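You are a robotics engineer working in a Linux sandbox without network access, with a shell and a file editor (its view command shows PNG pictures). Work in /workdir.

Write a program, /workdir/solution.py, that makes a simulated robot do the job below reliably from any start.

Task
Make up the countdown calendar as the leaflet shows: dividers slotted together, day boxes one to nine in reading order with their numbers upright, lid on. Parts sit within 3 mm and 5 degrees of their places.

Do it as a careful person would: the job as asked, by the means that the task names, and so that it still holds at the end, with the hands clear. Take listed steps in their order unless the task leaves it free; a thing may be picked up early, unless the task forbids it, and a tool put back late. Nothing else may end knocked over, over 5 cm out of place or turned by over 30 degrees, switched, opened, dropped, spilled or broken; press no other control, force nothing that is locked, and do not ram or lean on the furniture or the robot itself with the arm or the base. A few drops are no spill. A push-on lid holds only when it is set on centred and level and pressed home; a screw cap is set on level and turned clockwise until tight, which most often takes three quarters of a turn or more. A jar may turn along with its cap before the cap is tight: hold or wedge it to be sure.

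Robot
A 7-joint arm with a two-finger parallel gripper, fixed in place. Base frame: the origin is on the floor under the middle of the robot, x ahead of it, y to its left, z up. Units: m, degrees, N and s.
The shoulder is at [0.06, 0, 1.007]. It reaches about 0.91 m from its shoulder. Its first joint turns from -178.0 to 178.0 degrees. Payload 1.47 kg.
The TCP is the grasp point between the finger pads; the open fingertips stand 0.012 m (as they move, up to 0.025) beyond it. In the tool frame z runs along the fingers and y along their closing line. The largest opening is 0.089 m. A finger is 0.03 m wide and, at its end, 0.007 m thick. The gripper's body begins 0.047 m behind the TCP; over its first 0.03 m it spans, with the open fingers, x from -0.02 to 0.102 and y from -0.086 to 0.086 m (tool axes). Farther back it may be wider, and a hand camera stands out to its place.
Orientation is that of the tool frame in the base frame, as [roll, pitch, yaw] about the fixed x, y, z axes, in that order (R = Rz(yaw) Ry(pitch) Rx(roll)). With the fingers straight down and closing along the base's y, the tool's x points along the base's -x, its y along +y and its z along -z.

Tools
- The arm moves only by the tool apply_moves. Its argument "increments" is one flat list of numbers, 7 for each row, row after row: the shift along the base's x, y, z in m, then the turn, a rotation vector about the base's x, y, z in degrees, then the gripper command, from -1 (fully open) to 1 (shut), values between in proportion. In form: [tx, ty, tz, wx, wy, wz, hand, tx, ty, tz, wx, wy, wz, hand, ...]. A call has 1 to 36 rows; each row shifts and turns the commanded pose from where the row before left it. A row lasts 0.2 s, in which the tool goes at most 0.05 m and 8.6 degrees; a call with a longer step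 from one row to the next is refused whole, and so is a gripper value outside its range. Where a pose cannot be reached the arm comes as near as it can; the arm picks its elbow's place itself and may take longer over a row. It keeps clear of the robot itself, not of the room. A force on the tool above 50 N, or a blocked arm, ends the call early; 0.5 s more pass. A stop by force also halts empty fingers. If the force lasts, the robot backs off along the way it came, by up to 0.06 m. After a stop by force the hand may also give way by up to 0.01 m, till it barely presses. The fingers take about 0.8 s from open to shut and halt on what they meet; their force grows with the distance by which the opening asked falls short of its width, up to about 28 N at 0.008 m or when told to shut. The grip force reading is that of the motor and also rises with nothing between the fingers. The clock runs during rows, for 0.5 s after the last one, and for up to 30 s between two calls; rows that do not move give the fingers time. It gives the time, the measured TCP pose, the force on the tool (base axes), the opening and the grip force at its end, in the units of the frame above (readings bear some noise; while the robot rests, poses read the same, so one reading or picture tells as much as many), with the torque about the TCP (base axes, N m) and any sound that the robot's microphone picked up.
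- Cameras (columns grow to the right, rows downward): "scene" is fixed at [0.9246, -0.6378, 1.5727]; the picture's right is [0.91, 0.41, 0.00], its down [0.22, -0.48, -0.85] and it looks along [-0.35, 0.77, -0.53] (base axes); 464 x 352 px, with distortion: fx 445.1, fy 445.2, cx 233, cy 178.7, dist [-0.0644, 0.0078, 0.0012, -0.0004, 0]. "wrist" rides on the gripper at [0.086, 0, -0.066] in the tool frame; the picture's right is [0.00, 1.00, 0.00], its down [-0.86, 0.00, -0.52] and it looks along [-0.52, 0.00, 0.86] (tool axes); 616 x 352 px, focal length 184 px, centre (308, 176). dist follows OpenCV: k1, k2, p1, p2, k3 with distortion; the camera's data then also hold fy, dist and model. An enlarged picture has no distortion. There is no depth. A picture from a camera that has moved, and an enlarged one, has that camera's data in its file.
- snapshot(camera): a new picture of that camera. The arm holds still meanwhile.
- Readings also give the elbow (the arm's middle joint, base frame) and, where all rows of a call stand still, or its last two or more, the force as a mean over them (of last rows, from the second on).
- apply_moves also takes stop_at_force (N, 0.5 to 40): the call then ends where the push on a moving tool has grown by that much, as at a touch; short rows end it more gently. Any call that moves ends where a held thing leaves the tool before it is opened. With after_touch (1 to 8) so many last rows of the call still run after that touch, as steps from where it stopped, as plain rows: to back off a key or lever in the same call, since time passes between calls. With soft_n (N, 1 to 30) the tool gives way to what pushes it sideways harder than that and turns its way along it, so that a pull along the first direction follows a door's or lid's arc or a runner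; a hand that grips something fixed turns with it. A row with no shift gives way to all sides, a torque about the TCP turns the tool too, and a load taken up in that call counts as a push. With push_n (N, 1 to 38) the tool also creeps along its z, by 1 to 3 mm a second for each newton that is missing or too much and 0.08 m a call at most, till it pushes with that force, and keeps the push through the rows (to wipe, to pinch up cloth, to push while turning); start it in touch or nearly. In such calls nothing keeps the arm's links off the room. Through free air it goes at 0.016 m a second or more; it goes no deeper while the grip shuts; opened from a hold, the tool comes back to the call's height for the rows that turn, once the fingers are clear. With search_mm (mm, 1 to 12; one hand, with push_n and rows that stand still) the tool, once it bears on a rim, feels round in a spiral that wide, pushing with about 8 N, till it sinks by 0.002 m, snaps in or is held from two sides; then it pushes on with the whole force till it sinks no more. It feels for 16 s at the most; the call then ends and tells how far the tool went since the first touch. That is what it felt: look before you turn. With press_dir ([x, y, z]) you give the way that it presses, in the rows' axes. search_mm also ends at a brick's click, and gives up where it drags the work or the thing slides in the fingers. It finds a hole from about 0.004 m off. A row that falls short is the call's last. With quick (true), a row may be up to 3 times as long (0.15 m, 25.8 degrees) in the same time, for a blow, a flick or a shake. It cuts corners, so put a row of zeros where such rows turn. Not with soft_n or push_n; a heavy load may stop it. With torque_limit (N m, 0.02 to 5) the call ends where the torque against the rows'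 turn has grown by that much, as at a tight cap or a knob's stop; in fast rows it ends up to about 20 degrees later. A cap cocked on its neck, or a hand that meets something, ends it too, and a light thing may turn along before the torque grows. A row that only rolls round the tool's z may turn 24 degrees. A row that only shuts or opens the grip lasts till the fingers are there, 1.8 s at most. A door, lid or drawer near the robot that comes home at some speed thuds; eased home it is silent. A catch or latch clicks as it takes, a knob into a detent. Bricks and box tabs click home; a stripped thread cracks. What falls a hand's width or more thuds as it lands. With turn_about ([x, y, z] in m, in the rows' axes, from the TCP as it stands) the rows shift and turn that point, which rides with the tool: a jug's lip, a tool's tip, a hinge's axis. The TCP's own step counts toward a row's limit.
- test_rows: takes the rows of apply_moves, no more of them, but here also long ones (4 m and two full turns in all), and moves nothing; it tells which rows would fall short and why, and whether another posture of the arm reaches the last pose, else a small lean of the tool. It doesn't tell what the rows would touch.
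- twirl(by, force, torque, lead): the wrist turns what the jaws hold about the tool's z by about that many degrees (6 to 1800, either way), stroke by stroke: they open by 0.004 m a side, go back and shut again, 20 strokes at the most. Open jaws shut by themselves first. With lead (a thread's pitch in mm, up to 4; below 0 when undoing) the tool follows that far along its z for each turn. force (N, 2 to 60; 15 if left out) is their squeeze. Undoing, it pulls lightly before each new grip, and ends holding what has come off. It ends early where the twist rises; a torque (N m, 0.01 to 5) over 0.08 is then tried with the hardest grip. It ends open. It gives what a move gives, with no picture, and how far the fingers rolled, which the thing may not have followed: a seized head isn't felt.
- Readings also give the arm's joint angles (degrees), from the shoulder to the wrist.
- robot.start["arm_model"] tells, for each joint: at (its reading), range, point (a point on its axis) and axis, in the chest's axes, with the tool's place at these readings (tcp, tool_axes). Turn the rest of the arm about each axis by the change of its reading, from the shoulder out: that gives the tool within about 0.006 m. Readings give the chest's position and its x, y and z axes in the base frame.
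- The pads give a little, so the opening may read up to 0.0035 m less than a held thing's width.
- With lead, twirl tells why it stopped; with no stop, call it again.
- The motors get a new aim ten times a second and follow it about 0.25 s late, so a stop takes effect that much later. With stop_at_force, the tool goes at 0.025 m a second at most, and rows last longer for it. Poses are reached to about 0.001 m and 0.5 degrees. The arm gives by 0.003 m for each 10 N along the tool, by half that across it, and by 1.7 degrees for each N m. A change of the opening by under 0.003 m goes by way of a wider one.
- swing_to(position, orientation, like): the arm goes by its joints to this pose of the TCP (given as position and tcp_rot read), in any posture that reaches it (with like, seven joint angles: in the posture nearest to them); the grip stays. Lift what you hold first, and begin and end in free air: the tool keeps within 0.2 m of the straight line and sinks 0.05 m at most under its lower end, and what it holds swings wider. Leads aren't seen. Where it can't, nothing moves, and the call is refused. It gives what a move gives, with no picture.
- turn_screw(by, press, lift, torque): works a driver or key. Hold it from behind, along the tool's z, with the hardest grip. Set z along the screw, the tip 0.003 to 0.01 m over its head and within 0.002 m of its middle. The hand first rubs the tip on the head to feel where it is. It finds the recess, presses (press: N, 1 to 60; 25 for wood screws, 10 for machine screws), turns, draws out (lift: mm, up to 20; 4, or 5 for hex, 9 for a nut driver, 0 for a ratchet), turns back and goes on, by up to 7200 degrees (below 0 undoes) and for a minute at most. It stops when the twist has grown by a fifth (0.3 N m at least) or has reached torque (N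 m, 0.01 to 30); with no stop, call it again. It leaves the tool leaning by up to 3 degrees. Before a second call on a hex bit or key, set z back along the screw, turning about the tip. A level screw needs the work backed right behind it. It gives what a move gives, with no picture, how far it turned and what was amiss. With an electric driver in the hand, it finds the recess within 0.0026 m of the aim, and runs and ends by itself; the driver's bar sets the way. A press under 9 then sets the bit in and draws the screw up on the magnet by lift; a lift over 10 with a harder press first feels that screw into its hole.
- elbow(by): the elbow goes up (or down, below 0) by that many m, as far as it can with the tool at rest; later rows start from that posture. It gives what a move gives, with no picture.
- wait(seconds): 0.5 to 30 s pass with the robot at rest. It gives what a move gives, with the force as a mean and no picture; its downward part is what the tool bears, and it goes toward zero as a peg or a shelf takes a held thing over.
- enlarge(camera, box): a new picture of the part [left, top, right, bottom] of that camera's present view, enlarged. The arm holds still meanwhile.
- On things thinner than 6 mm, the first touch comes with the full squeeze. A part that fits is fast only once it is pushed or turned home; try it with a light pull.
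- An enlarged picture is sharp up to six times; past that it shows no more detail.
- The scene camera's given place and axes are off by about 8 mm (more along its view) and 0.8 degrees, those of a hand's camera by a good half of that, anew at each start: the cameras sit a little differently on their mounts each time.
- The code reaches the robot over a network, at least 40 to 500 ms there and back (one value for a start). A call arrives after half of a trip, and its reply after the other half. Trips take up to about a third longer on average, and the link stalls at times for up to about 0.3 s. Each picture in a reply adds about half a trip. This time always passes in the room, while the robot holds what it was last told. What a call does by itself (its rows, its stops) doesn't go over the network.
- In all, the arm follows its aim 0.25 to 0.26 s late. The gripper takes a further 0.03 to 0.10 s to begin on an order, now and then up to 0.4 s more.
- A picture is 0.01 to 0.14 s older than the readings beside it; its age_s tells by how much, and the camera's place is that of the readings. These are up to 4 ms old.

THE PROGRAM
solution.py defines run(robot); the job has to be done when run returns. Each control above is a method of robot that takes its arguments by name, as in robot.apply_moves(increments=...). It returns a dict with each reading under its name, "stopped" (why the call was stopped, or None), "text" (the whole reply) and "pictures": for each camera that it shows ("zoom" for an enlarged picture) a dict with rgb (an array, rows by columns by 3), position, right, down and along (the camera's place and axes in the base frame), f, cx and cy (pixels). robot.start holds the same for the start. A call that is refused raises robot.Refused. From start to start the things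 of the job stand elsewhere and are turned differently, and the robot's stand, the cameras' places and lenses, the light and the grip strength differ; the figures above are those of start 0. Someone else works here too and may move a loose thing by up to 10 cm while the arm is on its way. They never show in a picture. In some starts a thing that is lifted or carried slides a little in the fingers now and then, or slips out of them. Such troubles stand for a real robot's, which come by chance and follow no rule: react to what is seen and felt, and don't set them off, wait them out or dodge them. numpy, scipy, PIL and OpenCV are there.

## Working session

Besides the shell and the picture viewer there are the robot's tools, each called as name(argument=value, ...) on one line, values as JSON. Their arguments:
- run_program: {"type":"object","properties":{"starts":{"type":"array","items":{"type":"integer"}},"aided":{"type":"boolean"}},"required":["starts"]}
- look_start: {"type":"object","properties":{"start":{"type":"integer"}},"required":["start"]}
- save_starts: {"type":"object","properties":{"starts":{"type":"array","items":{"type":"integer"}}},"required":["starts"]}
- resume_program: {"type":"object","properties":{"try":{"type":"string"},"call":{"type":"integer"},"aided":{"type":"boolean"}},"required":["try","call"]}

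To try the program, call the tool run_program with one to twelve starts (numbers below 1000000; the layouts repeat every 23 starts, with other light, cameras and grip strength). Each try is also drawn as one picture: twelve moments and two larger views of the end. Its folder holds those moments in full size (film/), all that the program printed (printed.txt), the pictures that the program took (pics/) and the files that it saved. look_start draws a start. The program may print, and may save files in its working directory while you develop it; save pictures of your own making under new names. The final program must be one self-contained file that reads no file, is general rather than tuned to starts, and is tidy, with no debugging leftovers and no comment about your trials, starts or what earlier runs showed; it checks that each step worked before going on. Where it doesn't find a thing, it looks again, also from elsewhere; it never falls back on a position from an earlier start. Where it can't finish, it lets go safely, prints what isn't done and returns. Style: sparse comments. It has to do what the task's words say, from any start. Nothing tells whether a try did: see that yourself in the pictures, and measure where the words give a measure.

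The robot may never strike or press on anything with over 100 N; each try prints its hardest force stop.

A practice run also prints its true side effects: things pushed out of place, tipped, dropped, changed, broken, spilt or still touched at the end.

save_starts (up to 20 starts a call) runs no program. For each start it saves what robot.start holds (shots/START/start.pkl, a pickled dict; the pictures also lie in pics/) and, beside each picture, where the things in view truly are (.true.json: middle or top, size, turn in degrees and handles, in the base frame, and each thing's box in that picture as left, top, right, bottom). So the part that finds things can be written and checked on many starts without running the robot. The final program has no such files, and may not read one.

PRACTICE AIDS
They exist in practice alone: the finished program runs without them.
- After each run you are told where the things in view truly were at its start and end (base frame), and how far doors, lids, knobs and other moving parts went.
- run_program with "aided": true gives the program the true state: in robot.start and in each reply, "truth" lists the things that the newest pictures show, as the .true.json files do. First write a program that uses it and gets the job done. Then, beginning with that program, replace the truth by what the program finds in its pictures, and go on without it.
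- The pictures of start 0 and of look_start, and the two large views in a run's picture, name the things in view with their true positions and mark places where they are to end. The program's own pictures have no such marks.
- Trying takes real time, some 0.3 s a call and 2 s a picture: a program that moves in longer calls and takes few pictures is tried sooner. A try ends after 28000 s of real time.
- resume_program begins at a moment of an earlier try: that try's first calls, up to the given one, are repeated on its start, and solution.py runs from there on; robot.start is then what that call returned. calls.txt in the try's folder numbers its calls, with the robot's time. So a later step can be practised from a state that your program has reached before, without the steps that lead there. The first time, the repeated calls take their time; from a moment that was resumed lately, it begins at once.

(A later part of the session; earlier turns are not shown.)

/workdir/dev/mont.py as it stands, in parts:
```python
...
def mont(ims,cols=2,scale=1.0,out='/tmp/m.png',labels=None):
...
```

View /tmp/m.png

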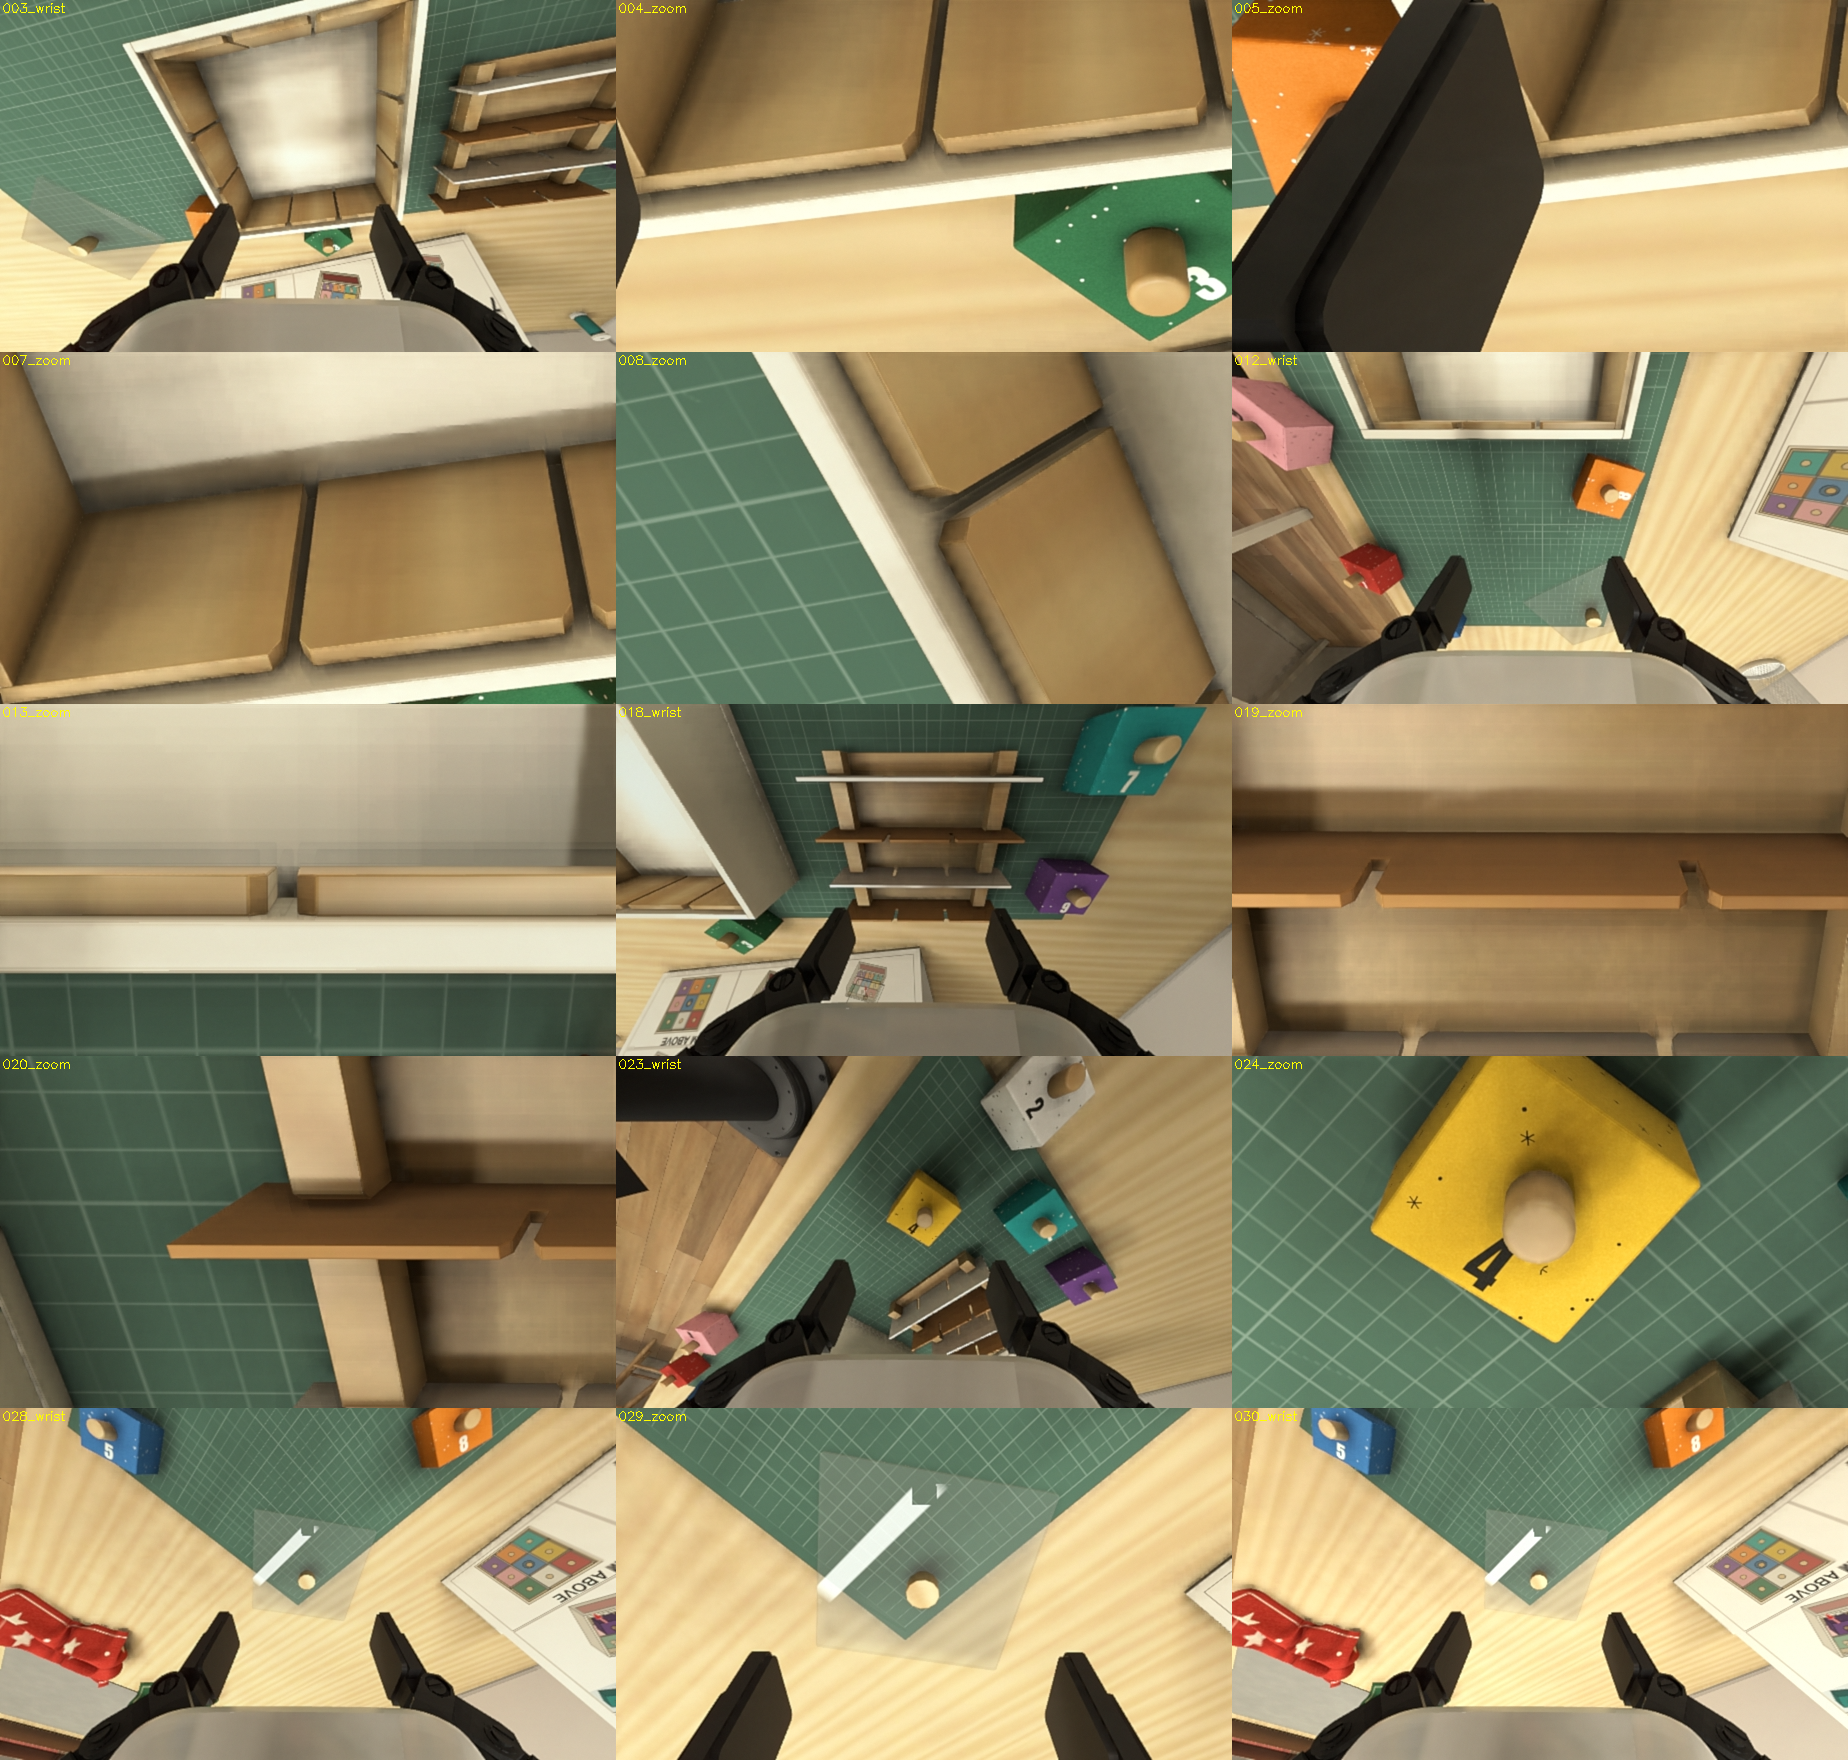

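View /tmp/m2.png

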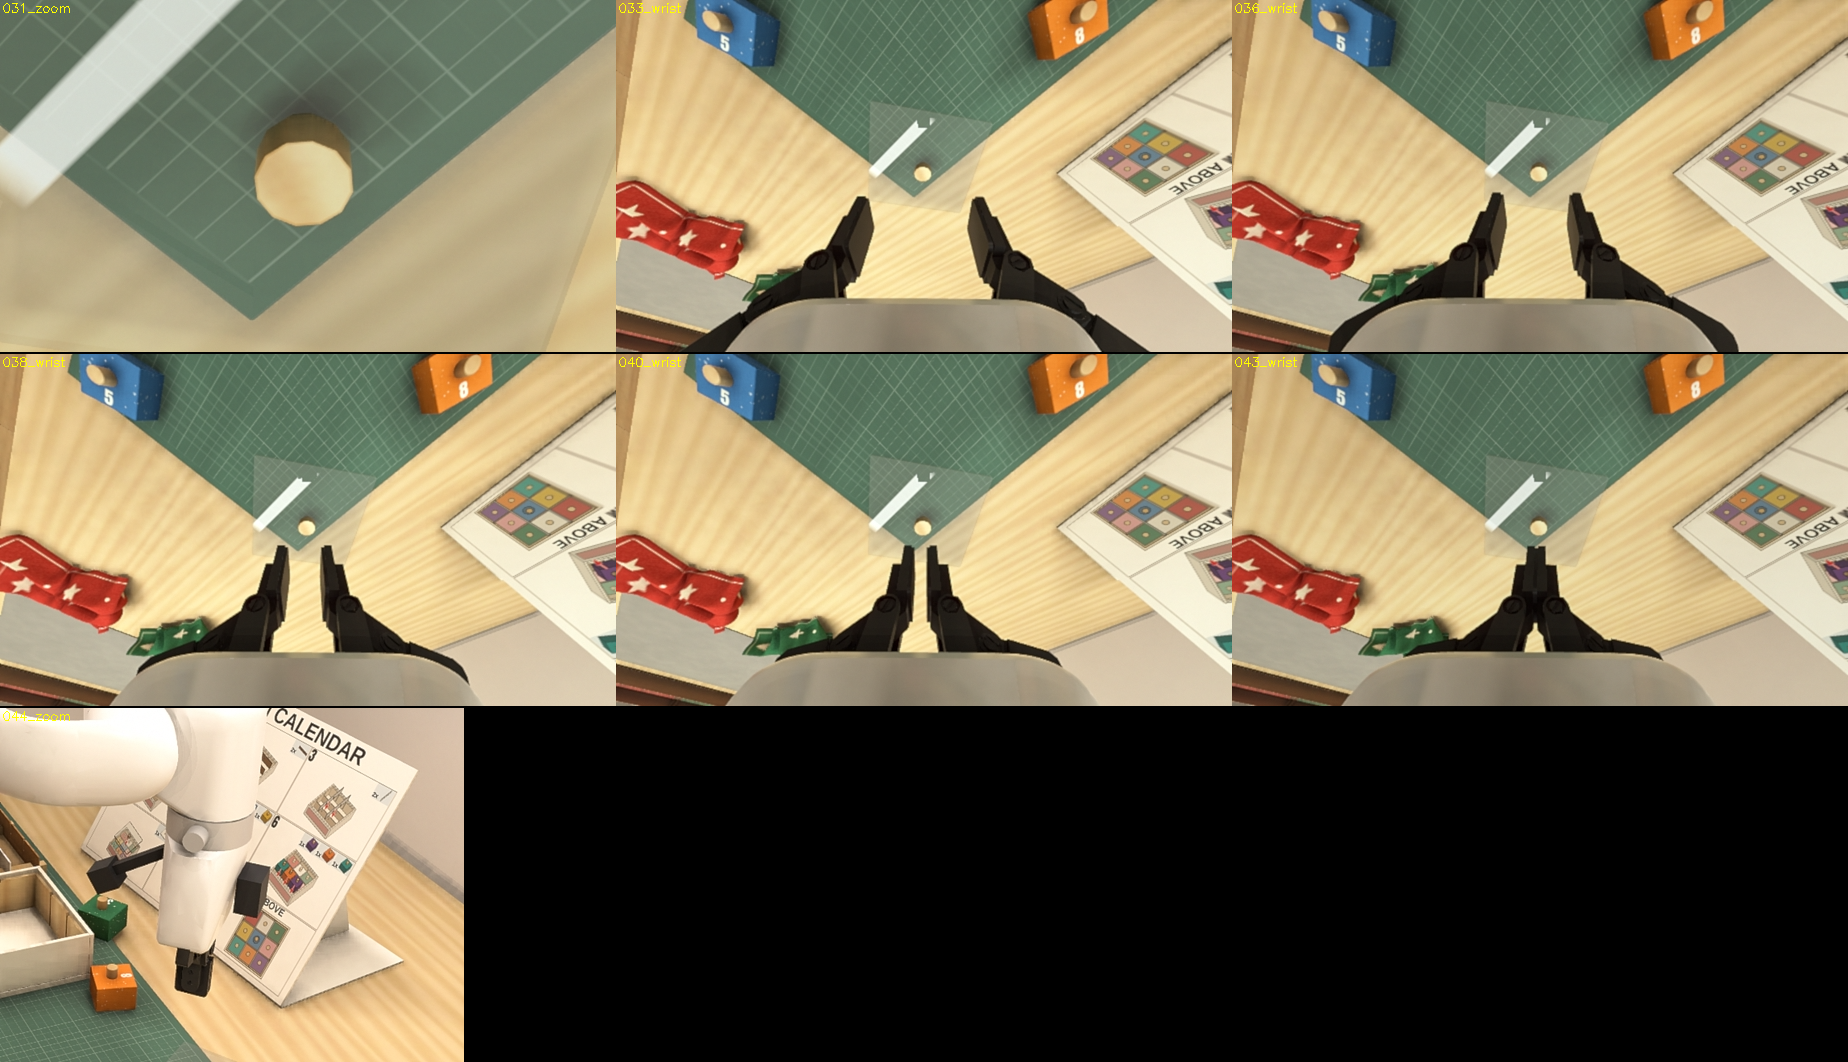

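```bash
cd /workdir; cat > solution.py <<'EOF'
import numpy as np, pickle, json
from scipy.spatial.transform import Rotation as Rot
np.set_printoptions(precision=2,suppress=True,linewidth=170)
def Rof(r): return Rot.from_euler('xyz', r['tcp_rot'], degrees=True).as_matrix()
def down(yaw, tilt=(0,0)):
    return (Rot.from_rotvec([tilt[0],tilt[1],0],degrees=True)*Rot.from_euler('z', yaw, degrees=True)).as_matrix() @ np.diag([-1.,1,-1])
def run(robot):
    out=open('log.txt','w')
    st = robot.start
    last=[st]
    def rep(tag,r,p,R):
        print(tag,(np.array(r['position'])-p)*1000,Rot.from_matrix(Rof(r)@R.T).as_rotvec(degrees=True),r['joint angles'],r['contact_force'],r['clock'],r['stopped'],file=out)
        last[0]=r
    def go(p, R, g=1, z=0):
        p = np.array(p, float)
        d = p-last[0]['position']; w = Rot.from_matrix(R@Rof(last[0]).T).as_rotvec(degrees=True)
        n = int(max(1, np.ceil(np.linalg.norm(d)/0.045), np.ceil(np.linalg.norm(w)/8)))
        r = robot.apply_moves(increments=(list(d/n)+list(w/n)+[g])*n+[0,0,0,0,0,0,g]*z)
        rep('go',r,p,R)
        return r
    c=np.array([t for t in st['truth'] if t['name']=='calendar case'][0]['centre'])*[1,1,0]; ez=np.array([0,0,1.])
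    p,R=c+0.92*ez,down(0)
    go(p,R)
    for i in range(3): rep('wait',robot.wait(seconds=0.5),p,R)
    print(last[0]['text'],file=out)
    for i in range(4): rep('zero',robot.apply_moves(increments=[0,0,0,0,0,0,1]),p,R)
    for i in range(4): go(p,R)
    for i in range(4): rep('step',robot.apply_moves(increments=[0.0005,0,0,0,0,0,1]),p,R)
    for i in range(4): rep('step',robot.apply_moves(increments=[-0.0005,0,0,0,0,0,1]),p,R)
    for i in range(3): rep('step',robot.apply_moves(increments=[0,0,-0.01,0,0,0,1]),p,R)
    rep('stepf',robot.apply_moves(increments=[0,0,-0.004,0,0,0,1]*5,stop_at_force=3),p,R)
    data=[]
    for yaw,h,tilt,off in [(0,0.92,(0,0),0),(-60,0.88,(0,0),0.03),(-135,0.98,(0,0),0),(-135,0.88,(0,0),0.04),(-200,0.9,(0,0),0.04),(-270,0.88,(0,0),0.04),(-270,0.98,(0,0),0.0),(-200,0.92,(20,0),0.0),(-135,0.92,(0,-25),0.0),(-60,0.92,(15,-15),0.0),(0,0.92,(-10,15),0.0)]:
        R=down(yaw,tilt); p=c+h*ez-off*R[:,0]
        go(p,R); go(p,R)
        r=robot.snapshot(camera='wrist'); data.append(r)
        r=robot.enlarge(camera='wrist',box=[128,0,488,206]); data.append(r)
    data.append(robot.enlarge(camera='wrist',box=[255,180,361,240]))
    print(r['text'],r.keys(),file=out)
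    print(robot.test_rows(increments=[0.4,0,0,0,0,0,1]),file=out)
    pickle.dump(data,open('data.pkl','wb'))
EOF
```

```text
(no output)
```

run_program(starts=[2], aided=true)

```text
start 2: the program ran to its end; ended at 56 s after 70 calls; force stops 0; side effects: none; picture: runs/007_start2/film.png
truly, at the start (base frame, m): calendar case middle [0.392, 0.421, 0.779], turned -45.0 degrees; divider middle [0.258, 0.59, 0.771], turned -45.0 degrees; divider middle [0.315, 0.647, 0.771], turned -45.0 degrees; divider middle [0.23, 0.562, 0.771], turned -45.0 degrees; divider middle [0.286, 0.619, 0.771], turned -45.0 degrees; day box middle [0.409, 0.185, 0.77], turned -164.0 degrees; day box middle [0.226, 0.346, 0.77], turned 51.0 degrees; day box middle [0.523, 0.338, 0.77], turned -5.0 degrees; day box middle [0.246, 0.444, 0.77], turned -48.0 degrees; day box middle [0.575, 0.429, 0.77], turned 174.0 degrees; day box middle [0.469, 0.518, 0.77], turned 37.0 degrees; day box middle [0.119, 0.529, 0.77], turned 161.0 degrees; day box middle [0.474, 0.067, 0.768], turned -60.0 degrees; day box middle [0.307, 0.755, 0.762], turned 47.0 degrees; calendar lid middle [0.659, 0.256, 0.76], turned 0.0 degrees; project board middle [0.378, 0.407, 0.744], turned -45.0 degrees
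truly, at the end (base frame, m): calendar case middle [0.392, 0.421, 0.779], turned -45.0 degrees; divider middle [0.258, 0.59, 0.771], turned -45.0 degrees; divider middle [0.315, 0.647, 0.771], turned -45.0 degrees; divider middle [0.23, 0.562, 0.771], turned -45.0 degrees; divider middle [0.286, 0.619, 0.771], turned -45.0 degrees; day box middle [0.409, 0.185, 0.77], turned -164.0 degrees; day box middle [0.226, 0.346, 0.77], turned 51.0 degrees; day box middle [0.523, 0.338, 0.77], turned -5.0 degrees; day box middle [0.246, 0.444, 0.77], turned -48.0 degrees; day box middle [0.575, 0.429, 0.77], turned 174.0 degrees; day box middle [0.469, 0.518, 0.77], turned 37.0 degrees; day box middle [0.119, 0.529, 0.77], turned 161.0 degrees; day box middle [0.474, 0.067, 0.768], turned -60.0 degrees; day box middle [0.307, 0.755, 0.762], turned 47.0 degrees; calendar lid middle [0.659, 0.256, 0.76], turned 0.0 degrees; project board middle [0.378, 0.407, 0.744], turned -45.0 degrees
```

```bash
cd /workdir; R=$(ls -d runs/* | tail -1); ls $R; cut -c1-1200 $R/log.txt
```

```text
calls.txt
data.pkl
film
film.png
log.txt
pics
printed.txt
solution.py
go [2.  1.3 1.6] [ 0.1  0.1 -0.1] [49.2, 15.4, 2.6, 105.2, -0.6, 59.5, -127.8] [0.0, -0.3, 0.0] 1.9 None
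wait [1.9 1.2 1.4] [ 0.   0.1 -0.1] [49.3, 15.4, 2.6, 105.2, -0.6, 59.5, -127.8] [-0.2, 0.2, 0.4] 3.0 None
wait [1.9 1.2 1.4] [ 0.   0.1 -0.1] [49.3, 15.4, 2.6, 105.2, -0.6, 59.5, -127.8] [-0.5, -1.0, 1.2] 4.0 None
wait [1.9 1.2 1.4] [ 0.   0.1 -0.1] [49.3, 15.4, 2.6, 105.2, -0.6, 59.5, -127.8] [0.3, -1.0, 0.5] 5.1 None
clock: 5.1
position: [0.3939, 0.4222, 0.9214]
tcp_rot: [-180.0, -0.1, 179.9]
contact_force: [0.3, -1.0, 0.5]
mean force: [-0.02, -0.25, -0.1]
ft_torque: [-0.04, 0.02, 0.02]
opening: 0.0004
gripper_force: 22.9
joint angles: [49.3, 15.4, 2.6, 105.2, -0.6, 59.5, -127.8]
elbow: [0.1415, 0.0979, 1.2752]
chest position: [-0.0001, 0.0001, 1.007]
chest axes: [[1.0, 0.0, 0.0], [0.0, 1.0, 0.0], [0.0, 0.0, 1.0]]
zero [1.  1.1 0.4] [ 0.   0.1 -0.1] [49.3, 15.3, 2.6, 105.5, -0.6, 59.3, -127.8] [0.7, -0.9, 0.2] 6.6 None
zero [1.2 1.1 0.6] [ 0.   0.1 -0.1] [49.3, 15.3, 2.6, 105.5, -0.6, 59.3, -127.8] [-0.5, -0.1, 0.4] 7.4 None
zero [1.1 1.1 0.5] [ 0.   0.1 -0.1] [49.3, 15.3, 2.6, 105.5, -0.6, 59.3, -127.8] [-0.5, 1.5, -0.5] 8.1 None
zero [1.2 1.1 0.5] [ 0.   0.1 -0.1] [49.3, 15.3, 2.6, 105.5, -0.6, 59.3, -127.8] [-0.8, -0.3, 0.5] 8.9 None
go [-0.3 -0.2  0.3] [ 0.   0.1 -0.1] [49.3, 15.0, 2.7, 105.9, -0.6, 59.2, -127.7] [-0.3, 0.6, 0.1] 9.6 None
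go [-1.1 -0.2 -0.9] [ 0.1 -0.2  0.3] [49.4, 14.8, 2.7, 106.5, -0.9, 58.6, -127.8] [-0.2, 0.9, -0.7] 10.4 None
go [0.1 0.  1. ] [ 0.1 -0.2  0.2] [49.3, 14.8, 2.7, 106.1, -0.9, 58.9, -127.8] [-0.7, -0.8, 0.7] 11.2 None
go [ 0.6 -1.2 -0.1] [ 0.   0.3 -0.3] [49.1, 15.1, 2.7, 105.9, -0.5, 59.3, -127.7] [-0.4, -0.3, 0.4] 11.9 None
step [ 0.6 -1.1  0. ] [ 0.   0.3 -0.3] [49.1, 15.1, 2.7, 105.8, -0.5, 59.3, -127.7] [0.2, 0.3, 0.4] 12.7 None
step [ 1.3 -0.5 -0.2] [ 0.   0.3 -0.3] [49.1, 15.2, 2.6, 105.6, -0.5, 59.4, -127.8] [-0.4, -1.5, 0.9] 13.4 None
step [ 1.3 -0.4 -0.1] [ 0.   0.3 -0.3] [49.1, 15.2, 2.6, 105.6, -0.5, 59.4, -127.8] [-0.5, -0.2, 0.1] 14.2 None
step [ 1.3 -0.4 -0.1] [ 0.   0.3 -0.3] [49.1, 15.2, 2.6, 105.6, -0.5, 59.4, -127.8] [0.1, -0.7, -0.7] 15.0 None
step [ 1.3 -0.4 -0.1] [ 0.   0.3 -0.3] [49.1, 15.2, 2.6, 105.6, -0.5, 59.4, -127.8] [0.6, -0.2, 0.1] 15.7 None
step [ 1.3 -0.4 -0.1] [ 0.   0.3 -0.3] [49.1, 15.2, 2.6, 105.6, -0.5, 59.4, -127.8] [0.1, 0.5, -0.5] 16.5 None
step [ 0.3 -0.9 -0.4] [ 0.   0.3 -0.3] [49.1, 15.1, 2.7, 105.9, -0.5, 59.2, -127.7] [0.5, 0.4, 1.2] 17.2 None
step [ 0.4 -0.9 -0.4] [ 0.   0.3 -0.3] [49.1, 15.1, 2.7, 105.9, -0.5, 59.3, -127.7] [0.2, 0.2, 0.0] 18.0 None
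step [ -0.4  -1.1 -10.5] [ 0.   0.3 -0.3] [49.1, 15.6, 2.8, 106.9, -0.6, 57.7, -127.6] [-0.5, -0.5, -1.1] 18.8 None
step [ -0.1  -1.7 -20.3] [ 0.   0.3 -0.3] [48.9, 16.3, 2.9, 107.7, -0.7, 56.3, -127.7] [-0.6, -0.5, -0.9] 19.5 None
step [  0.3  -0.9 -30.8] [ 0.   0.3 -0.3] [48.8, 17.2, 3.0, 108.3, -0.8, 54.8, -127.6] [0.0, 0.9, -0.3] 20.3 None
stepf [ -0.1  -0.9 -50.6] [ 0.   0.3 -0.3] [48.7, 18.7, 3.2, 109.6, -1.0, 51.9, -127.4] [-0.4, -0.6, -0.2] 21.8 None
go [ 0.3 -1.1 -0.6] [-0.3 -0.3  0.1] [48.3, 15.0, 3.8, 106.1, -1.6, 59.0, -127.4] [-0.2, -0.1, -0.5] 22.8 None
go [0.1 0.  0.5] [0.1 0.4 0.2] [48.1, 15.1, 3.9, 105.7, -0.8, 59.3, -127.9] [0.8, -0.5, -0.1] 23.6 None
go [-0.5   1.28 -0.4 ] [-0.38 -0.34 -0.4 ] [54.7, 16.3, -6.1, 111.3, 1.5, 52.6, -71.6] [-0.7, 0.6, 0.5] 25.9 None
go [ 0.3   0.88 -0.3 ] [-0.06  0.31  0.2 ] [54.1, 16.4, -5.9, 111.1, 2.3, 52.8, -73.1] [0.4, 0.1, -0.4] 26.6 None
go [ 0.6 -1.2  0.7] [-0.21 -0.49 -0.  ] [61.4, 12.2, -10.6, 99.8, 1.9, 68.1, 5.4] [-0.2, -0.4, 0.7] 29.4 None
go [-0.3  0.8 -0.4] [ 0.14  0.14 -0.  ] [61.2, 12.5, -10.5, 99.6, 2.7, 68.1, 4.9] [0.3, -0.2, 0.9] 30.1 None
go [ 0.78 -0.82  0.5 ] [ 0.14  0.14 -0.  ] [60.9, 10.9, -9.1, 118.6, 2.5, 50.5, 5.3] [0.4, 0.5, -0.6] 31.5 None
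go [ 0.18  0.48 -0.7 ] [0.14 0.14 0.1 ] [60.9, 11.1, -9.1, 118.6, 2.5, 50.4, 5.3] [0.1, 0.8, 0.2] 32.2 None
go [-0.91 -0.08  0.  ] [-0.25  0.2  -0.3 ] [71.0, 15.0, -16.2, 110.1, 5.1, 55.9, 72.7] [0.0, 0.1, -1.0] 34.8 None
go [-0.11  0.22  0.  ] [-0.1  -0.28  0.3 ] [71.0, 14.8, -16.2, 110.4, 4.7, 55.3, 72.4] [-0.1, 0.1, 1.1] 35.5 None
go [0.5 0.  0.7] [0.1 0.2 0. ] [76.9, 25.8, -26.5, 100.2, 13.6, 57.1, 135.3] [0.3, -0.1, 0.1] 38.1 None
go [-0.8 -0.1  0.5] [ 0.2 -0.3  0.1] [77.3, 25.4, -26.6, 100.9, 13.2, 56.4, 135.6] [-0.4, 0.1, 0.7] 38.8 None
go [ 0.9 -0.3  0. ] [-0.1 -0.2 -0.2] [77.6, 13.9, -28.9, 99.4, 6.9, 68.5, 137.0] [0.8, -0.8, -0.3] 40.3 None
go [ 0.1  0.  -0.6] [ 0.1  0.4 -0.2] [77.3, 14.0, -28.8, 99.3, 7.6, 68.8, 136.6] [0.5, -0.1, -0.9] 41.3 None
go [-0.5  0.1  0.5] [ 0.04 -0.56  0.06] [67.7, 6.6, -19.9, 122.5, 24.8, 38.3, 50.3] [0.0, -0.6, -0.7] 44.2 None
go [0.  0.4 0. ] [0.27 0.42 0.07] [67.3, 7.1, -19.9, 121.9, 26.1, 39.2, 49.3] [-0.3, 0.4, 0.3] 44.9 None
go [-0.1  0.1 -0.3] [-0.01 -0.18  0.04] [75.3, 8.1, -17.8, 121.1, -29.1, 41.1, 33.4] [-0.4, -0.3, 0.0] 47.6 None
go [-0.1  0.2 -0.2] [-0.01 -0.18  0.14] [75.3, 8.0, -17.8, 121.1, -29.1, 41.1, 33.3] [0.5, -0.2, -0.1] 48.4 None
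go [-0.1  0.6 -0.3] [ 0.05 -0.03 -0.08] [63.0, 3.8, -10.8, 128.6, -4.3, 26.6, -64.1] [-0.5, 0.4, -1.0] 51.1 None
go [ 0.4 -0.6  0.4] [ 0.13  0.02 -0.08] [63.0, 3.6, -10.9, 128.7, -4.2, 26.7, -64.2] [-0.2, -1.1, 0.5] 51.9 None
go [-0.3  0.2  1.1] [ 0.03 -0.02  0.24] [51.5, 29.5, -2.4, 82.7, 5.9, 85.2, -132.4] [-0.9, 0.2, 0.3] 54.4 None
go [ 0.5 -0.2 -0.6] [ 0.03 -0.02  0.04] [51.4, 29.6, -2.5, 82.8, 5.9, 85.0, -132.4] [-0.2, -0.1, 0.0] 55.2 None
1.71 times; it has an f, cx and cy of its own dict_keys(['stopped', 'text', '1.71 times; it has an f, cx and cy of its own', 'truth', 'pictures'])
{'stopped': None, 'text': 'would fall short: row 1 (row 1: the arm is stretched; short by 0.273 m and 0.0 degrees; no clear posture reaches the last pose from here)', 'would fall short': 'row 1 (row 1: the arm is stretched; short by 0.273 m and 0.0 degrees; no clear posture reaches the last pose from here)', 'truth': [{'name': 'calendar case', 'centre': [0.392, 0.421, 0.779], 'size': [0.166, 0.166, 0.062], 'yaw': -45.0, 'tilt': 0, 'foot_top_z': [0.748, 0.81]}, {'name': 'divider', 'centre': [0.258, 0.59, 0.771], 'size': [0.154, 0.002, 0.034], 'yaw': -45.0, 'tilt': 0, 'foot_top_z': [0.754, 0.788]}, {'name': 'divider', 'centre': [0.315, 0.647, 0.771], 'size': [0.154, 0.002, 0.034], 'yaw': -45.0, 'tilt': 0, 'foot_top_z': [0.754, 0.788]}, {'name': 'divider', 'centre': [0.23, 0.562, 0.771], 'size': [0.154, 0.002, 0.034], 'yaw': -45.0, 'tilt': 0, 'foot_top_z': [0.754, 0.788]}, {'name': 'divider', 'centre': [0.286, 0.619, 0.771], 'size': [0.154, 0.002, 0.034], 'yaw': -45.0, 'tilt': 0, 'foot_top_z': [0.754, 0.788]}, {'name': 'day box', 'centre': [0.409, 0.185, 0.77], 'size': [0.046, 0.046, 0.045], 'yaw': -164.0, 'tilt': 0, 'foot_top_z': [0.748, 0.793]}, {'name': 'day box', 'centre': [0.226,
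```

```bash
cd /workdir; cp runs/007_start2/data.pkl dev/calib2.pkl; cat > solution.py <<'EOF'
import numpy as np, pickle, json
from scipy.spatial.transform import Rotation as Rot
np.set_printoptions(precision=1,suppress=True,linewidth=250)
def Rof(r): return Rot.from_euler('xyz', r['tcp_rot'], degrees=True).as_matrix()
def down(yaw, tilt=(0,0)):
    return (Rot.from_rotvec([tilt[0],tilt[1],0],degrees=True)*Rot.from_euler('z', yaw, degrees=True)).as_matrix() @ np.diag([-1.,1,-1])
def run(robot):
    out=open('log.txt','w')
    st = robot.start
    cmd=[np.array(st['position']),Rof(st)]
    def err(r,p,R): return np.r_[(np.array(r['position'])-p)*1000,Rot.from_matrix(Rof(r)@R.T).as_rotvec(degrees=True)]
    def path(P,z=0,**k):
        rows=[]
        for p,R in P:
            d = p-cmd[0]; w = Rot.from_matrix(R@cmd[1].T).as_rotvec(degrees=True)
            n = int(max(1, np.ceil(np.linalg.norm(d)/0.045), np.ceil(np.linalg.norm(w)/8)))
            rows+=(list(d/n)+list(w/n)+[1])*n
            cmd[0],cmd[1]=p,R
        return robot.apply_moves(increments=rows+[0,0,0,0,0,0,1]*z,**k)
    p0,R0=np.array([0.39,0.42,0.9]),down(-100)
    r=path([(p0,R0)],2); print('first',err(r,p0,R0),file=out)
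    for name,ax in (('radial',np.array([.618,.786,0])),('tang',np.array([-.786,.618,0]))):
        E=[]
        seq=list(range(0,10))+list(range(10,-10,-1))+list(range(-10,1))
        for k in seq:
            r=path([(p0+ax*0.0003*k,R0)]); E.append(err(r,p0,R0))
        E=np.array(E); print(name,'\ncmd',np.array(seq)*0.3,'\nact',E[:,:3]@ax,'\nz  ',E[:,2],'\nrx ',E[:,3],'\nry ',E[:,4],'\nrz ',E[:,5],file=out)
    E=[]
    for k in seq:
        r=path([(p0,down(-100+0.1*k))]); E.append(err(r,p0,R0))
    print('yaw',np.array(E)[:,5],file=out)
    ez=np.array([0,0,1.])
    print('repeat descents',file=out)
    for i in range(5):
        r=path([(p0+0.02*ez,R0),(p0+0.01*ez,R0),(p0,R0)]); print(err(r,p0,R0),file=out)
    print('descent by steps',file=out)
    for i in range(1,11):
        r=path([(p0-0.004*i*ez,R0)]); print(err(r,p0-0.004*i*ez,R0),file=out)
    rng=np.random.default_rng(0)
    for mode in ('plain','zeros','dither'):
        E=[]
        for i in range(8):
            q=p0+rng.uniform(-.05,.05,3)*[1,1,.3]; R=down(-100+rng.uniform(-20,20))
            P=[(q,R)]
            if mode=='dither':
                for k,a in enumerate([1,-.8,.6,-.4,.25,-.15,0]): P.append((q+a*np.array([.003,0,.002]),Rot.from_rotvec(a*np.array([.5,.5,.8]),degrees=True).as_matrix()@R))
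            r=path(P,4 if mode=='zeros' else 0); E.append(err(r,q,R))
        print(mode,'\n',np.array(E).T,file=out)
EOF
```

```text
(no output)
```

run_program(starts=[2])

```text
start 2: the program ran to its end; ended at 155 s after 163 calls; force stops 0; side effects: none; picture: runs/008_start2/film.png
truly, at the start (base frame, m): calendar case middle [0.392, 0.421, 0.779], turned -45.0 degrees; divider middle [0.258, 0.59, 0.771], turned -45.0 degrees; divider middle [0.315, 0.647, 0.771], turned -45.0 degrees; divider middle [0.23, 0.562, 0.771], turned -45.0 degrees; divider middle [0.286, 0.619, 0.771], turned -45.0 degrees; day box middle [0.409, 0.185, 0.77], turned -164.0 degrees; day box middle [0.226, 0.346, 0.77], turned 51.0 degrees; day box middle [0.523, 0.338, 0.77], turned -5.0 degrees; day box middle [0.246, 0.444, 0.77], turned -48.0 degrees; day box middle [0.575, 0.429, 0.77], turned 174.0 degrees; day box middle [0.469, 0.518, 0.77], turned 37.0 degrees; day box middle [0.119, 0.529, 0.77], turned 161.0 degrees; day box middle [0.474, 0.067, 0.768], turned -60.0 degrees; day box middle [0.307, 0.755, 0.762], turned 47.0 degrees; calendar lid middle [0.659, 0.256, 0.76], turned 0.0 degrees; project board middle [0.378, 0.407, 0.744], turned -45.0 degrees
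truly, at the end (base frame, m): calendar case middle [0.392, 0.421, 0.779], turned -45.0 degrees; divider middle [0.258, 0.59, 0.771], turned -45.0 degrees; divider middle [0.315, 0.647, 0.771], turned -45.0 degrees; divider middle [0.23, 0.562, 0.771], turned -45.0 degrees; divider middle [0.286, 0.619, 0.771], turned -45.0 degrees; day box middle [0.409, 0.185, 0.77], turned -164.0 degrees; day box middle [0.226, 0.346, 0.77], turned 51.0 degrees; day box middle [0.523, 0.338, 0.77], turned -5.0 degrees; day box middle [0.246, 0.444, 0.77], turned -48.0 degrees; day box middle [0.575, 0.429, 0.77], turned 174.0 degrees; day box middle [0.469, 0.518, 0.77], turned 37.0 degrees; day box middle [0.119, 0.529, 0.77], turned 161.0 degrees; day box middle [0.474, 0.067, 0.768], turned -60.0 degrees; day box middle [0.307, 0.755, 0.762], turned 47.0 degrees; calendar lid middle [0.659, 0.256, 0.76], turned 0.0 degrees; project board middle [0.378, 0.407, 0.744], turned -45.0 degrees
```

```bash
cd /workdir; R=$(ls -d runs/* | tail -1); cut -c1-1200 $R/log.txt
```

```text
first [ 0.7  0.5  0.5  0.2 -0.   0.1]
radial 
cmd [ 0.   0.3  0.6  0.9  1.2  1.5  1.8  2.1  2.4  2.7  3.   2.7  2.4  2.1  1.8  1.5  1.2  0.9  0.6  0.3  0.  -0.3 -0.6 -0.9 -1.2 -1.5 -1.8 -2.1 -2.4 -2.7 -3.  -2.7 -2.4 -2.1 -1.8 -1.5 -1.2 -0.9 -0.6 -0.3  0. ] 
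act [ 0.8  0.8  0.8  0.8  2.1  2.2  2.2  2.2  2.8  2.8  2.8  2.8  2.8  2.2  2.1  2.1  2.1  1.6  1.4  0.7  0.8  0.  -0.  -0.  -0.  -0.  -0.8 -0.9 -1.4 -2.2 -2.2 -2.2 -2.2 -0.9 -0.9 -0.9 -0.9 -0.2 -0.1  0.6  0.6] 
z   [0.5 0.5 0.5 0.5 0.3 0.5 0.5 0.5 0.3 0.4 0.4 0.4 0.4 0.5 0.5 0.4 0.5 0.2 0.2 0.4 0.3 0.7 0.5 0.5 0.5 0.6 0.5 0.4 0.2 0.3 0.3 0.2 0.3 0.4 0.5 0.5 0.5 0.4 0.5 0.3 0.3] 
rx  [0.2 0.1 0.1 0.1 0.1 0.1 0.1 0.1 0.1 0.1 0.1 0.1 0.1 0.2 0.1 0.1 0.1 0.2 0.1 0.2 0.1 0.2 0.1 0.1 0.1 0.1 0.2 0.1 0.2 0.2 0.2 0.1 0.1 0.1 0.1 0.1 0.1 0.1 0.2 0.1 0.1] 
ry  [-0. -0. -0. -0. -0. -0. -0. -0. -0. -0. -0. -0. -0. -0. -0. -0. -0. -0. -0. -0. -0. -0. -0. -0. -0. -0. -0. -0. -0. -0. -0. -0. -0. -0. -0. -0. -0. -0. -0. -0. -0.] 
rz  [0.1 0.1 0.1 0.1 0.1 0.1 0.1 0.1 0.1 0.1 0.1 0.1 0.1 0.1 0.1 0.1 0.1 0.1 0.1 0.1 0.1 0.1 0.1 0.1 0.1 0.1 0.1 0.1 0.1 0.1 0.1 0.1 0.1 0.1 0.1 0.1 0.1 0.1 0.1 0.1 0.1]
tang 
cmd [ 0.   0.3  0.6  0.9  1.2  1.5  1.8  2.1  2.4  2.7  3.   2.7  2.4  2.1  1.8  1.5  1.2  0.9  0.6  0.3  0.  -0.3 -0.6 -0.9 -1.2 -1.5 -1.8 -2.1 -2.4 -2.7 -3.  -2.7 -2.4 -2.1 -1.8 -1.5 -1.2 -0.9 -0.6 -0.3  0. ] 
act [ 0.2  0.2  0.2  0.2  1.1  1.   1.2  1.5  2.5  2.4  2.5  2.4  2.5  2.4  1.6  1.7  1.7  1.7 -0.1  0.1  0.1  0.1  0.1 -1.5 -1.3 -1.3 -2.3 -2.2 -2.2 -3.  -3.6 -3.5 -2.  -2.2 -2.2 -2.2 -2.2 -1.1 -1.2 -0.5  0.4] 
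z   [0.4 0.4 0.4 0.4 0.3 0.3 0.3 0.3 0.3 0.3 0.4 0.4 0.3 0.3 0.4 0.4 0.3 0.4 0.6 0.5 0.6 0.5 0.5 0.3 0.2 0.3 0.3 0.3 0.2 0.3 0.3 0.4 0.5 0.5 0.5 0.5 0.5 0.5 0.6 0.5 0.6] 
rx  [0.1 0.1 0.1 0.1 0.1 0.1 0.1 0.1 0.1 0.1 0.1 0.1 0.1 0.1 0.2 0.1 0.1 0.1 0.1 0.1 0.1 0.1 0.1 0.1 0.1 0.1 0.2 0.1 0.1 0.2 0.1 0.1 0.2 0.1 0.1 0.1 0.1 0.1 0.1 0.1 0.1] 
ry  [-0. -0. -0. -0. -0. -0. -0. -0. -0. -0. -0. -0. -0. -0. -0. -0. -0. -0. -0. -0. -0. -0. -0. -0. -0. -0. -0. -0. -0. -0. -0. -0. -0. -0. -0. -0. -0. -0. -0. -0. -0.] 
rz  [0.1 0.1 0.1 0.1 0.1 0.1 0.1 0.1 0.1 0.1 0.1 0.1 0.1 0.1 0.1 0.1 0.1 0.1 0.1 0.1 0.1 0.1 0.1 0.1 0.1 0.1 0.1 0.1 0.1 0.1 0.1 0.1 0.1 0.1 0.1 0.1 0.1 0.1 0.1 0.1 0.1]
yaw [ 0.1  0.1  0.1  0.1  0.1  0.6  0.6  0.6  0.6  0.6  1.1  1.1  1.1  0.6  0.6  0.6  0.6  0.6  0.1  0.1  0.1  0.1  0.1 -0.4 -0.4 -0.4 -0.4 -0.4 -0.9 -0.9 -0.9 -0.9 -0.9 -0.9 -0.9 -0.4 -0.4 -0.4 -0.4 -0.4  0.1]
repeat descents
[ 0.   0.7  0.9  0.1 -0.   0.1]
[ 0.7  0.1  0.6  0.1 -0.   0.1]
[ 0.6  0.3  1.2  0.2 -0.   0.1]
[ 0.8  0.2  0.5  0.1 -0.   0.1]
[ 0.4  0.4  0.7  0.1 -0.   0.1]
descent by steps
[ 0.4  0.5  0.   0.1 -0.   0.1]
[ 0.7  0.8  0.6  0.1 -0.   0.1]
[ 0.6  1.   0.6  0.1 -0.   0.1]
[ 0.7  0.8  0.4  0.1 -0.   0.1]
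[ 0.5  0.8  0.   0.1 -0.   0.1]
[ 0.8  0.9  0.2  0.1 -0.   0.1]
[ 0.8  0.8  0.9  0.1 -0.   0.1]
[ 0.8  1.1  0.5  0.1 -0.   0.1]
[ 0.8  0.9  0.8  0.1 -0.   0.1]
[ 0.8  0.8  0.2  0.1 -0.   0.1]
plain 
 [[ 0.3  0.8  0.9  0.9  0.6  1.7  0.6  1.5]
 [ 0.4  0.1  0.3  1.3  0.1  0.9  1.1  0.7]
 [ 0.1  0.3  0.3  0.2  0.3 -0.1 -0.6  0.5]
 [ 0.1 -0.1  0.2  0.1  0.   0.1 -0.  -0.1]
 [ 0.3  0.1  0.1 -0.   0.2  0.3  0.2  0.1]
 [ 0.  -0.1  0.2 -0.2  0.1 -0.3 -0.   0. ]]
zeros 
 [[ 1.6  1.9  1.2  1.3  1.9  0.2  1.2  0.6]
 [ 1.   0.6  0.9  0.2  0.6  0.4  0.4  1.6]
 [ 0.8  0.5  0.1 -0.2 -0.4  1.4  1.   0.4]
 [-0.   0.  -0.1 -0.1 -0.1  0.   0.   0.1]
 [ 0.2  0.1  0.1 -0.2 -0.2  0.   0.1 -0. ]
 [ 0.2  0.2  0.2 -0.   0.2  0.1  0.  -0.2]]
dither 
 [[ 1.9  1.4  1.4  0.7  0.8  1.4  1.2  1.6]
 [ 1.1  0.9  1.2  1.3  1.2  1.6  0.8  0.3]
 [ 0.8  0.6  0.1  0.5  0.3 -0.1 -0.3  0.5]
 [ 0.1  0.   0.1  0.2  0.1  0.1  0.1  0. ]
 [ 0.  -0.1  0.1  0.1  0.   0.  -0.2 -0.2]
 [ 0.   0.1 -0.   0.1 -0.   0.2  0.1 -0.1]]
```

```bash
cd /workdir; python3 - <<'EOF'
import json,numpy as np,cv2,pickle
from scipy.spatial.transform import Rotation as Rot
np.set_printoptions(precision=4,suppress=True,linewidth=150)
for n,p,e in [('000_wrist',[0.2377,0.2793,1.0036],[180,0,180]),('003_wrist',[0.4493, 0.4783, 0.8587],[180.0, 0.0, -145.1]),('012_wrist',[0.5576, 0.3612, 0.8595],[180.0, -0.1, 135.0]),('018_wrist',[0.3223, 0.6565, 0.8422],[-179.9, -0.1, -134.9]),('023_wrist',[0.1692, 0.5848, 0.8408],[179.9, 0.0, -179.9]),('028_wrist',[0.7033, 0.2938, 0.9091],[179.9, 0.0, -179.9])]:
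    w=json.load(open(f'runs/006_start0/pics/{n}.json'));R=Rot.from_euler('xyz',e,degrees=True).as_matrix()
    print(R.T@(np.array(w['position'])-p),R.T@w['right'],R.T@w['along'])
D=pickle.load(open('dev/calib2.pkl','rb'))
a=D[0]['pictures']['wrist'];b=D[1]['pictures']['zoom']
print({k:v for k,v in a.items() if k!='rgb'},{k:v for k,v in b.items() if k!='rgb'},b['rgb'].shape,a['rgb'].dtype)
for i in range(0,22,4):
    a=D[i]['pictures']['wrist'];b=D[i+1]['pictures']['zoom']
    s=b['f']/a['f']
    A=cv2.cvtColor(a['rgb'],cv2.COLOR_RGB2GRAY).astype(np.float32);B=cv2.GaussianBlur(cv2.cvtColor(b['rgb'],cv2.COLOR_RGB2GRAY).astype(np.float32),(0,0),1.0)
    W=np.array([[1/s,0,a['cx']-b['cx']/s],[0,1/s,a['cy']-b['cy']/s]],np.float32);W0=W.copy()
    cc,W=cv2.findTransformECC(B,A,W,cv2.MOTION_AFFINE,(3,100,1e-6),None,1)
    c=np.array([308,176,1]);print(cc,(W-W0)@c,(W-W0)[:,:2].ravel(),'expected if half-pixel',0.5/s-0.5, A[:200,130:480].mean(),B.mean())
import sys;sys.path.insert(0,'dev');from mont import mont
mont([D[i]['pictures']['wrist']['rgb'][...,::-1] for i in range(0,22,2)]+[D[-1]['pictures']['zoom']['rgb'][...,::-1]],3,1)
EOF
```

```text
[ 0.0878 -0.0001 -0.0661] [0.     1.     0.0003] [-0.5177 -0.0003  0.8555]
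[ 0.0875  0.0006 -0.0665] [0.0007 1.     0.0014] [-0.5172 -0.0009  0.8559]
[ 0.0872 -0.0008 -0.0664] [ 0.0008  1.     -0.0005] [-0.5175  0.0009  0.8557]
[ 0.0876  0.001  -0.0663] [0.0002 1.     0.0016] [-0.5175 -0.0012  0.8557]
[ 0.0878 -0.0003 -0.0665] [0.0006 1.     0.0006] [-0.5178 -0.0002  0.8555]
[ 0.0876  0.0001 -0.0674] [0.001  1.     0.0002] [-0.517   0.0003  0.8559]
{'position': array([0.3048, 0.4209, 0.9876]), 'right': array([-0.003,  1.   ,  0.002]), 'down': array([0.8586, 0.0016, 0.5127]), 'along': array([ 0.5127,  0.0033, -0.8586]), 'f': 183.9, 'cx': 308.0, 'cy': 176.0, 'age_s': 0.038} {'position': array([0.3048, 0.4209, 0.9876]), 'right': array([-0.003,  1.   ,  0.002]), 'down': array([0.8586, 0.0016, 0.5127]), 'along': array([ 0.5127,  0.0033, -0.8586]), 'f': 314.2, 'cx': 308.0, 'cy': 300.7, 'age_s': 0.039} (352, 616, 3) uint8
0.9961378798076171 [-0.1412 -0.2674] [ 0.0003 -0.0003  0.0001  0.0004] expected if half-pixel -0.2073520050922979 120.92547 111.68145
0.9928078543319256 [-0.2866 -0.2656] [ 0.0005  0.0001 -0.0001  0.0003] expected if half-pixel -0.2073520050922979 127.772484 128.69983
0.9960689556848092 [-0.1934 -0.2252] [ 0.0004  0.0001 -0.0001  0.0007] expected if half-pixel -0.2073520050922979 151.11938 146.60228
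0.9963203717999056 [ 0.0142 -0.1933] [-0.0002  0.0002 -0.0007  0.0001] expected if half-pixel -0.2073520050922979 123.6843 124.9824
0.9976778671271772 [-0.2396 -0.1841] [ 0.0002  0.0001  0.     -0.0009] expected if half-pixel -0.2073520050922979 145.94035 159.48395
0.9962510798404798 [-0.211  -0.3119] [ 0.0002  0.0002 -0.      0.0003] expected if half-pixel -0.2073520050922979 101.72577 102.661156
```

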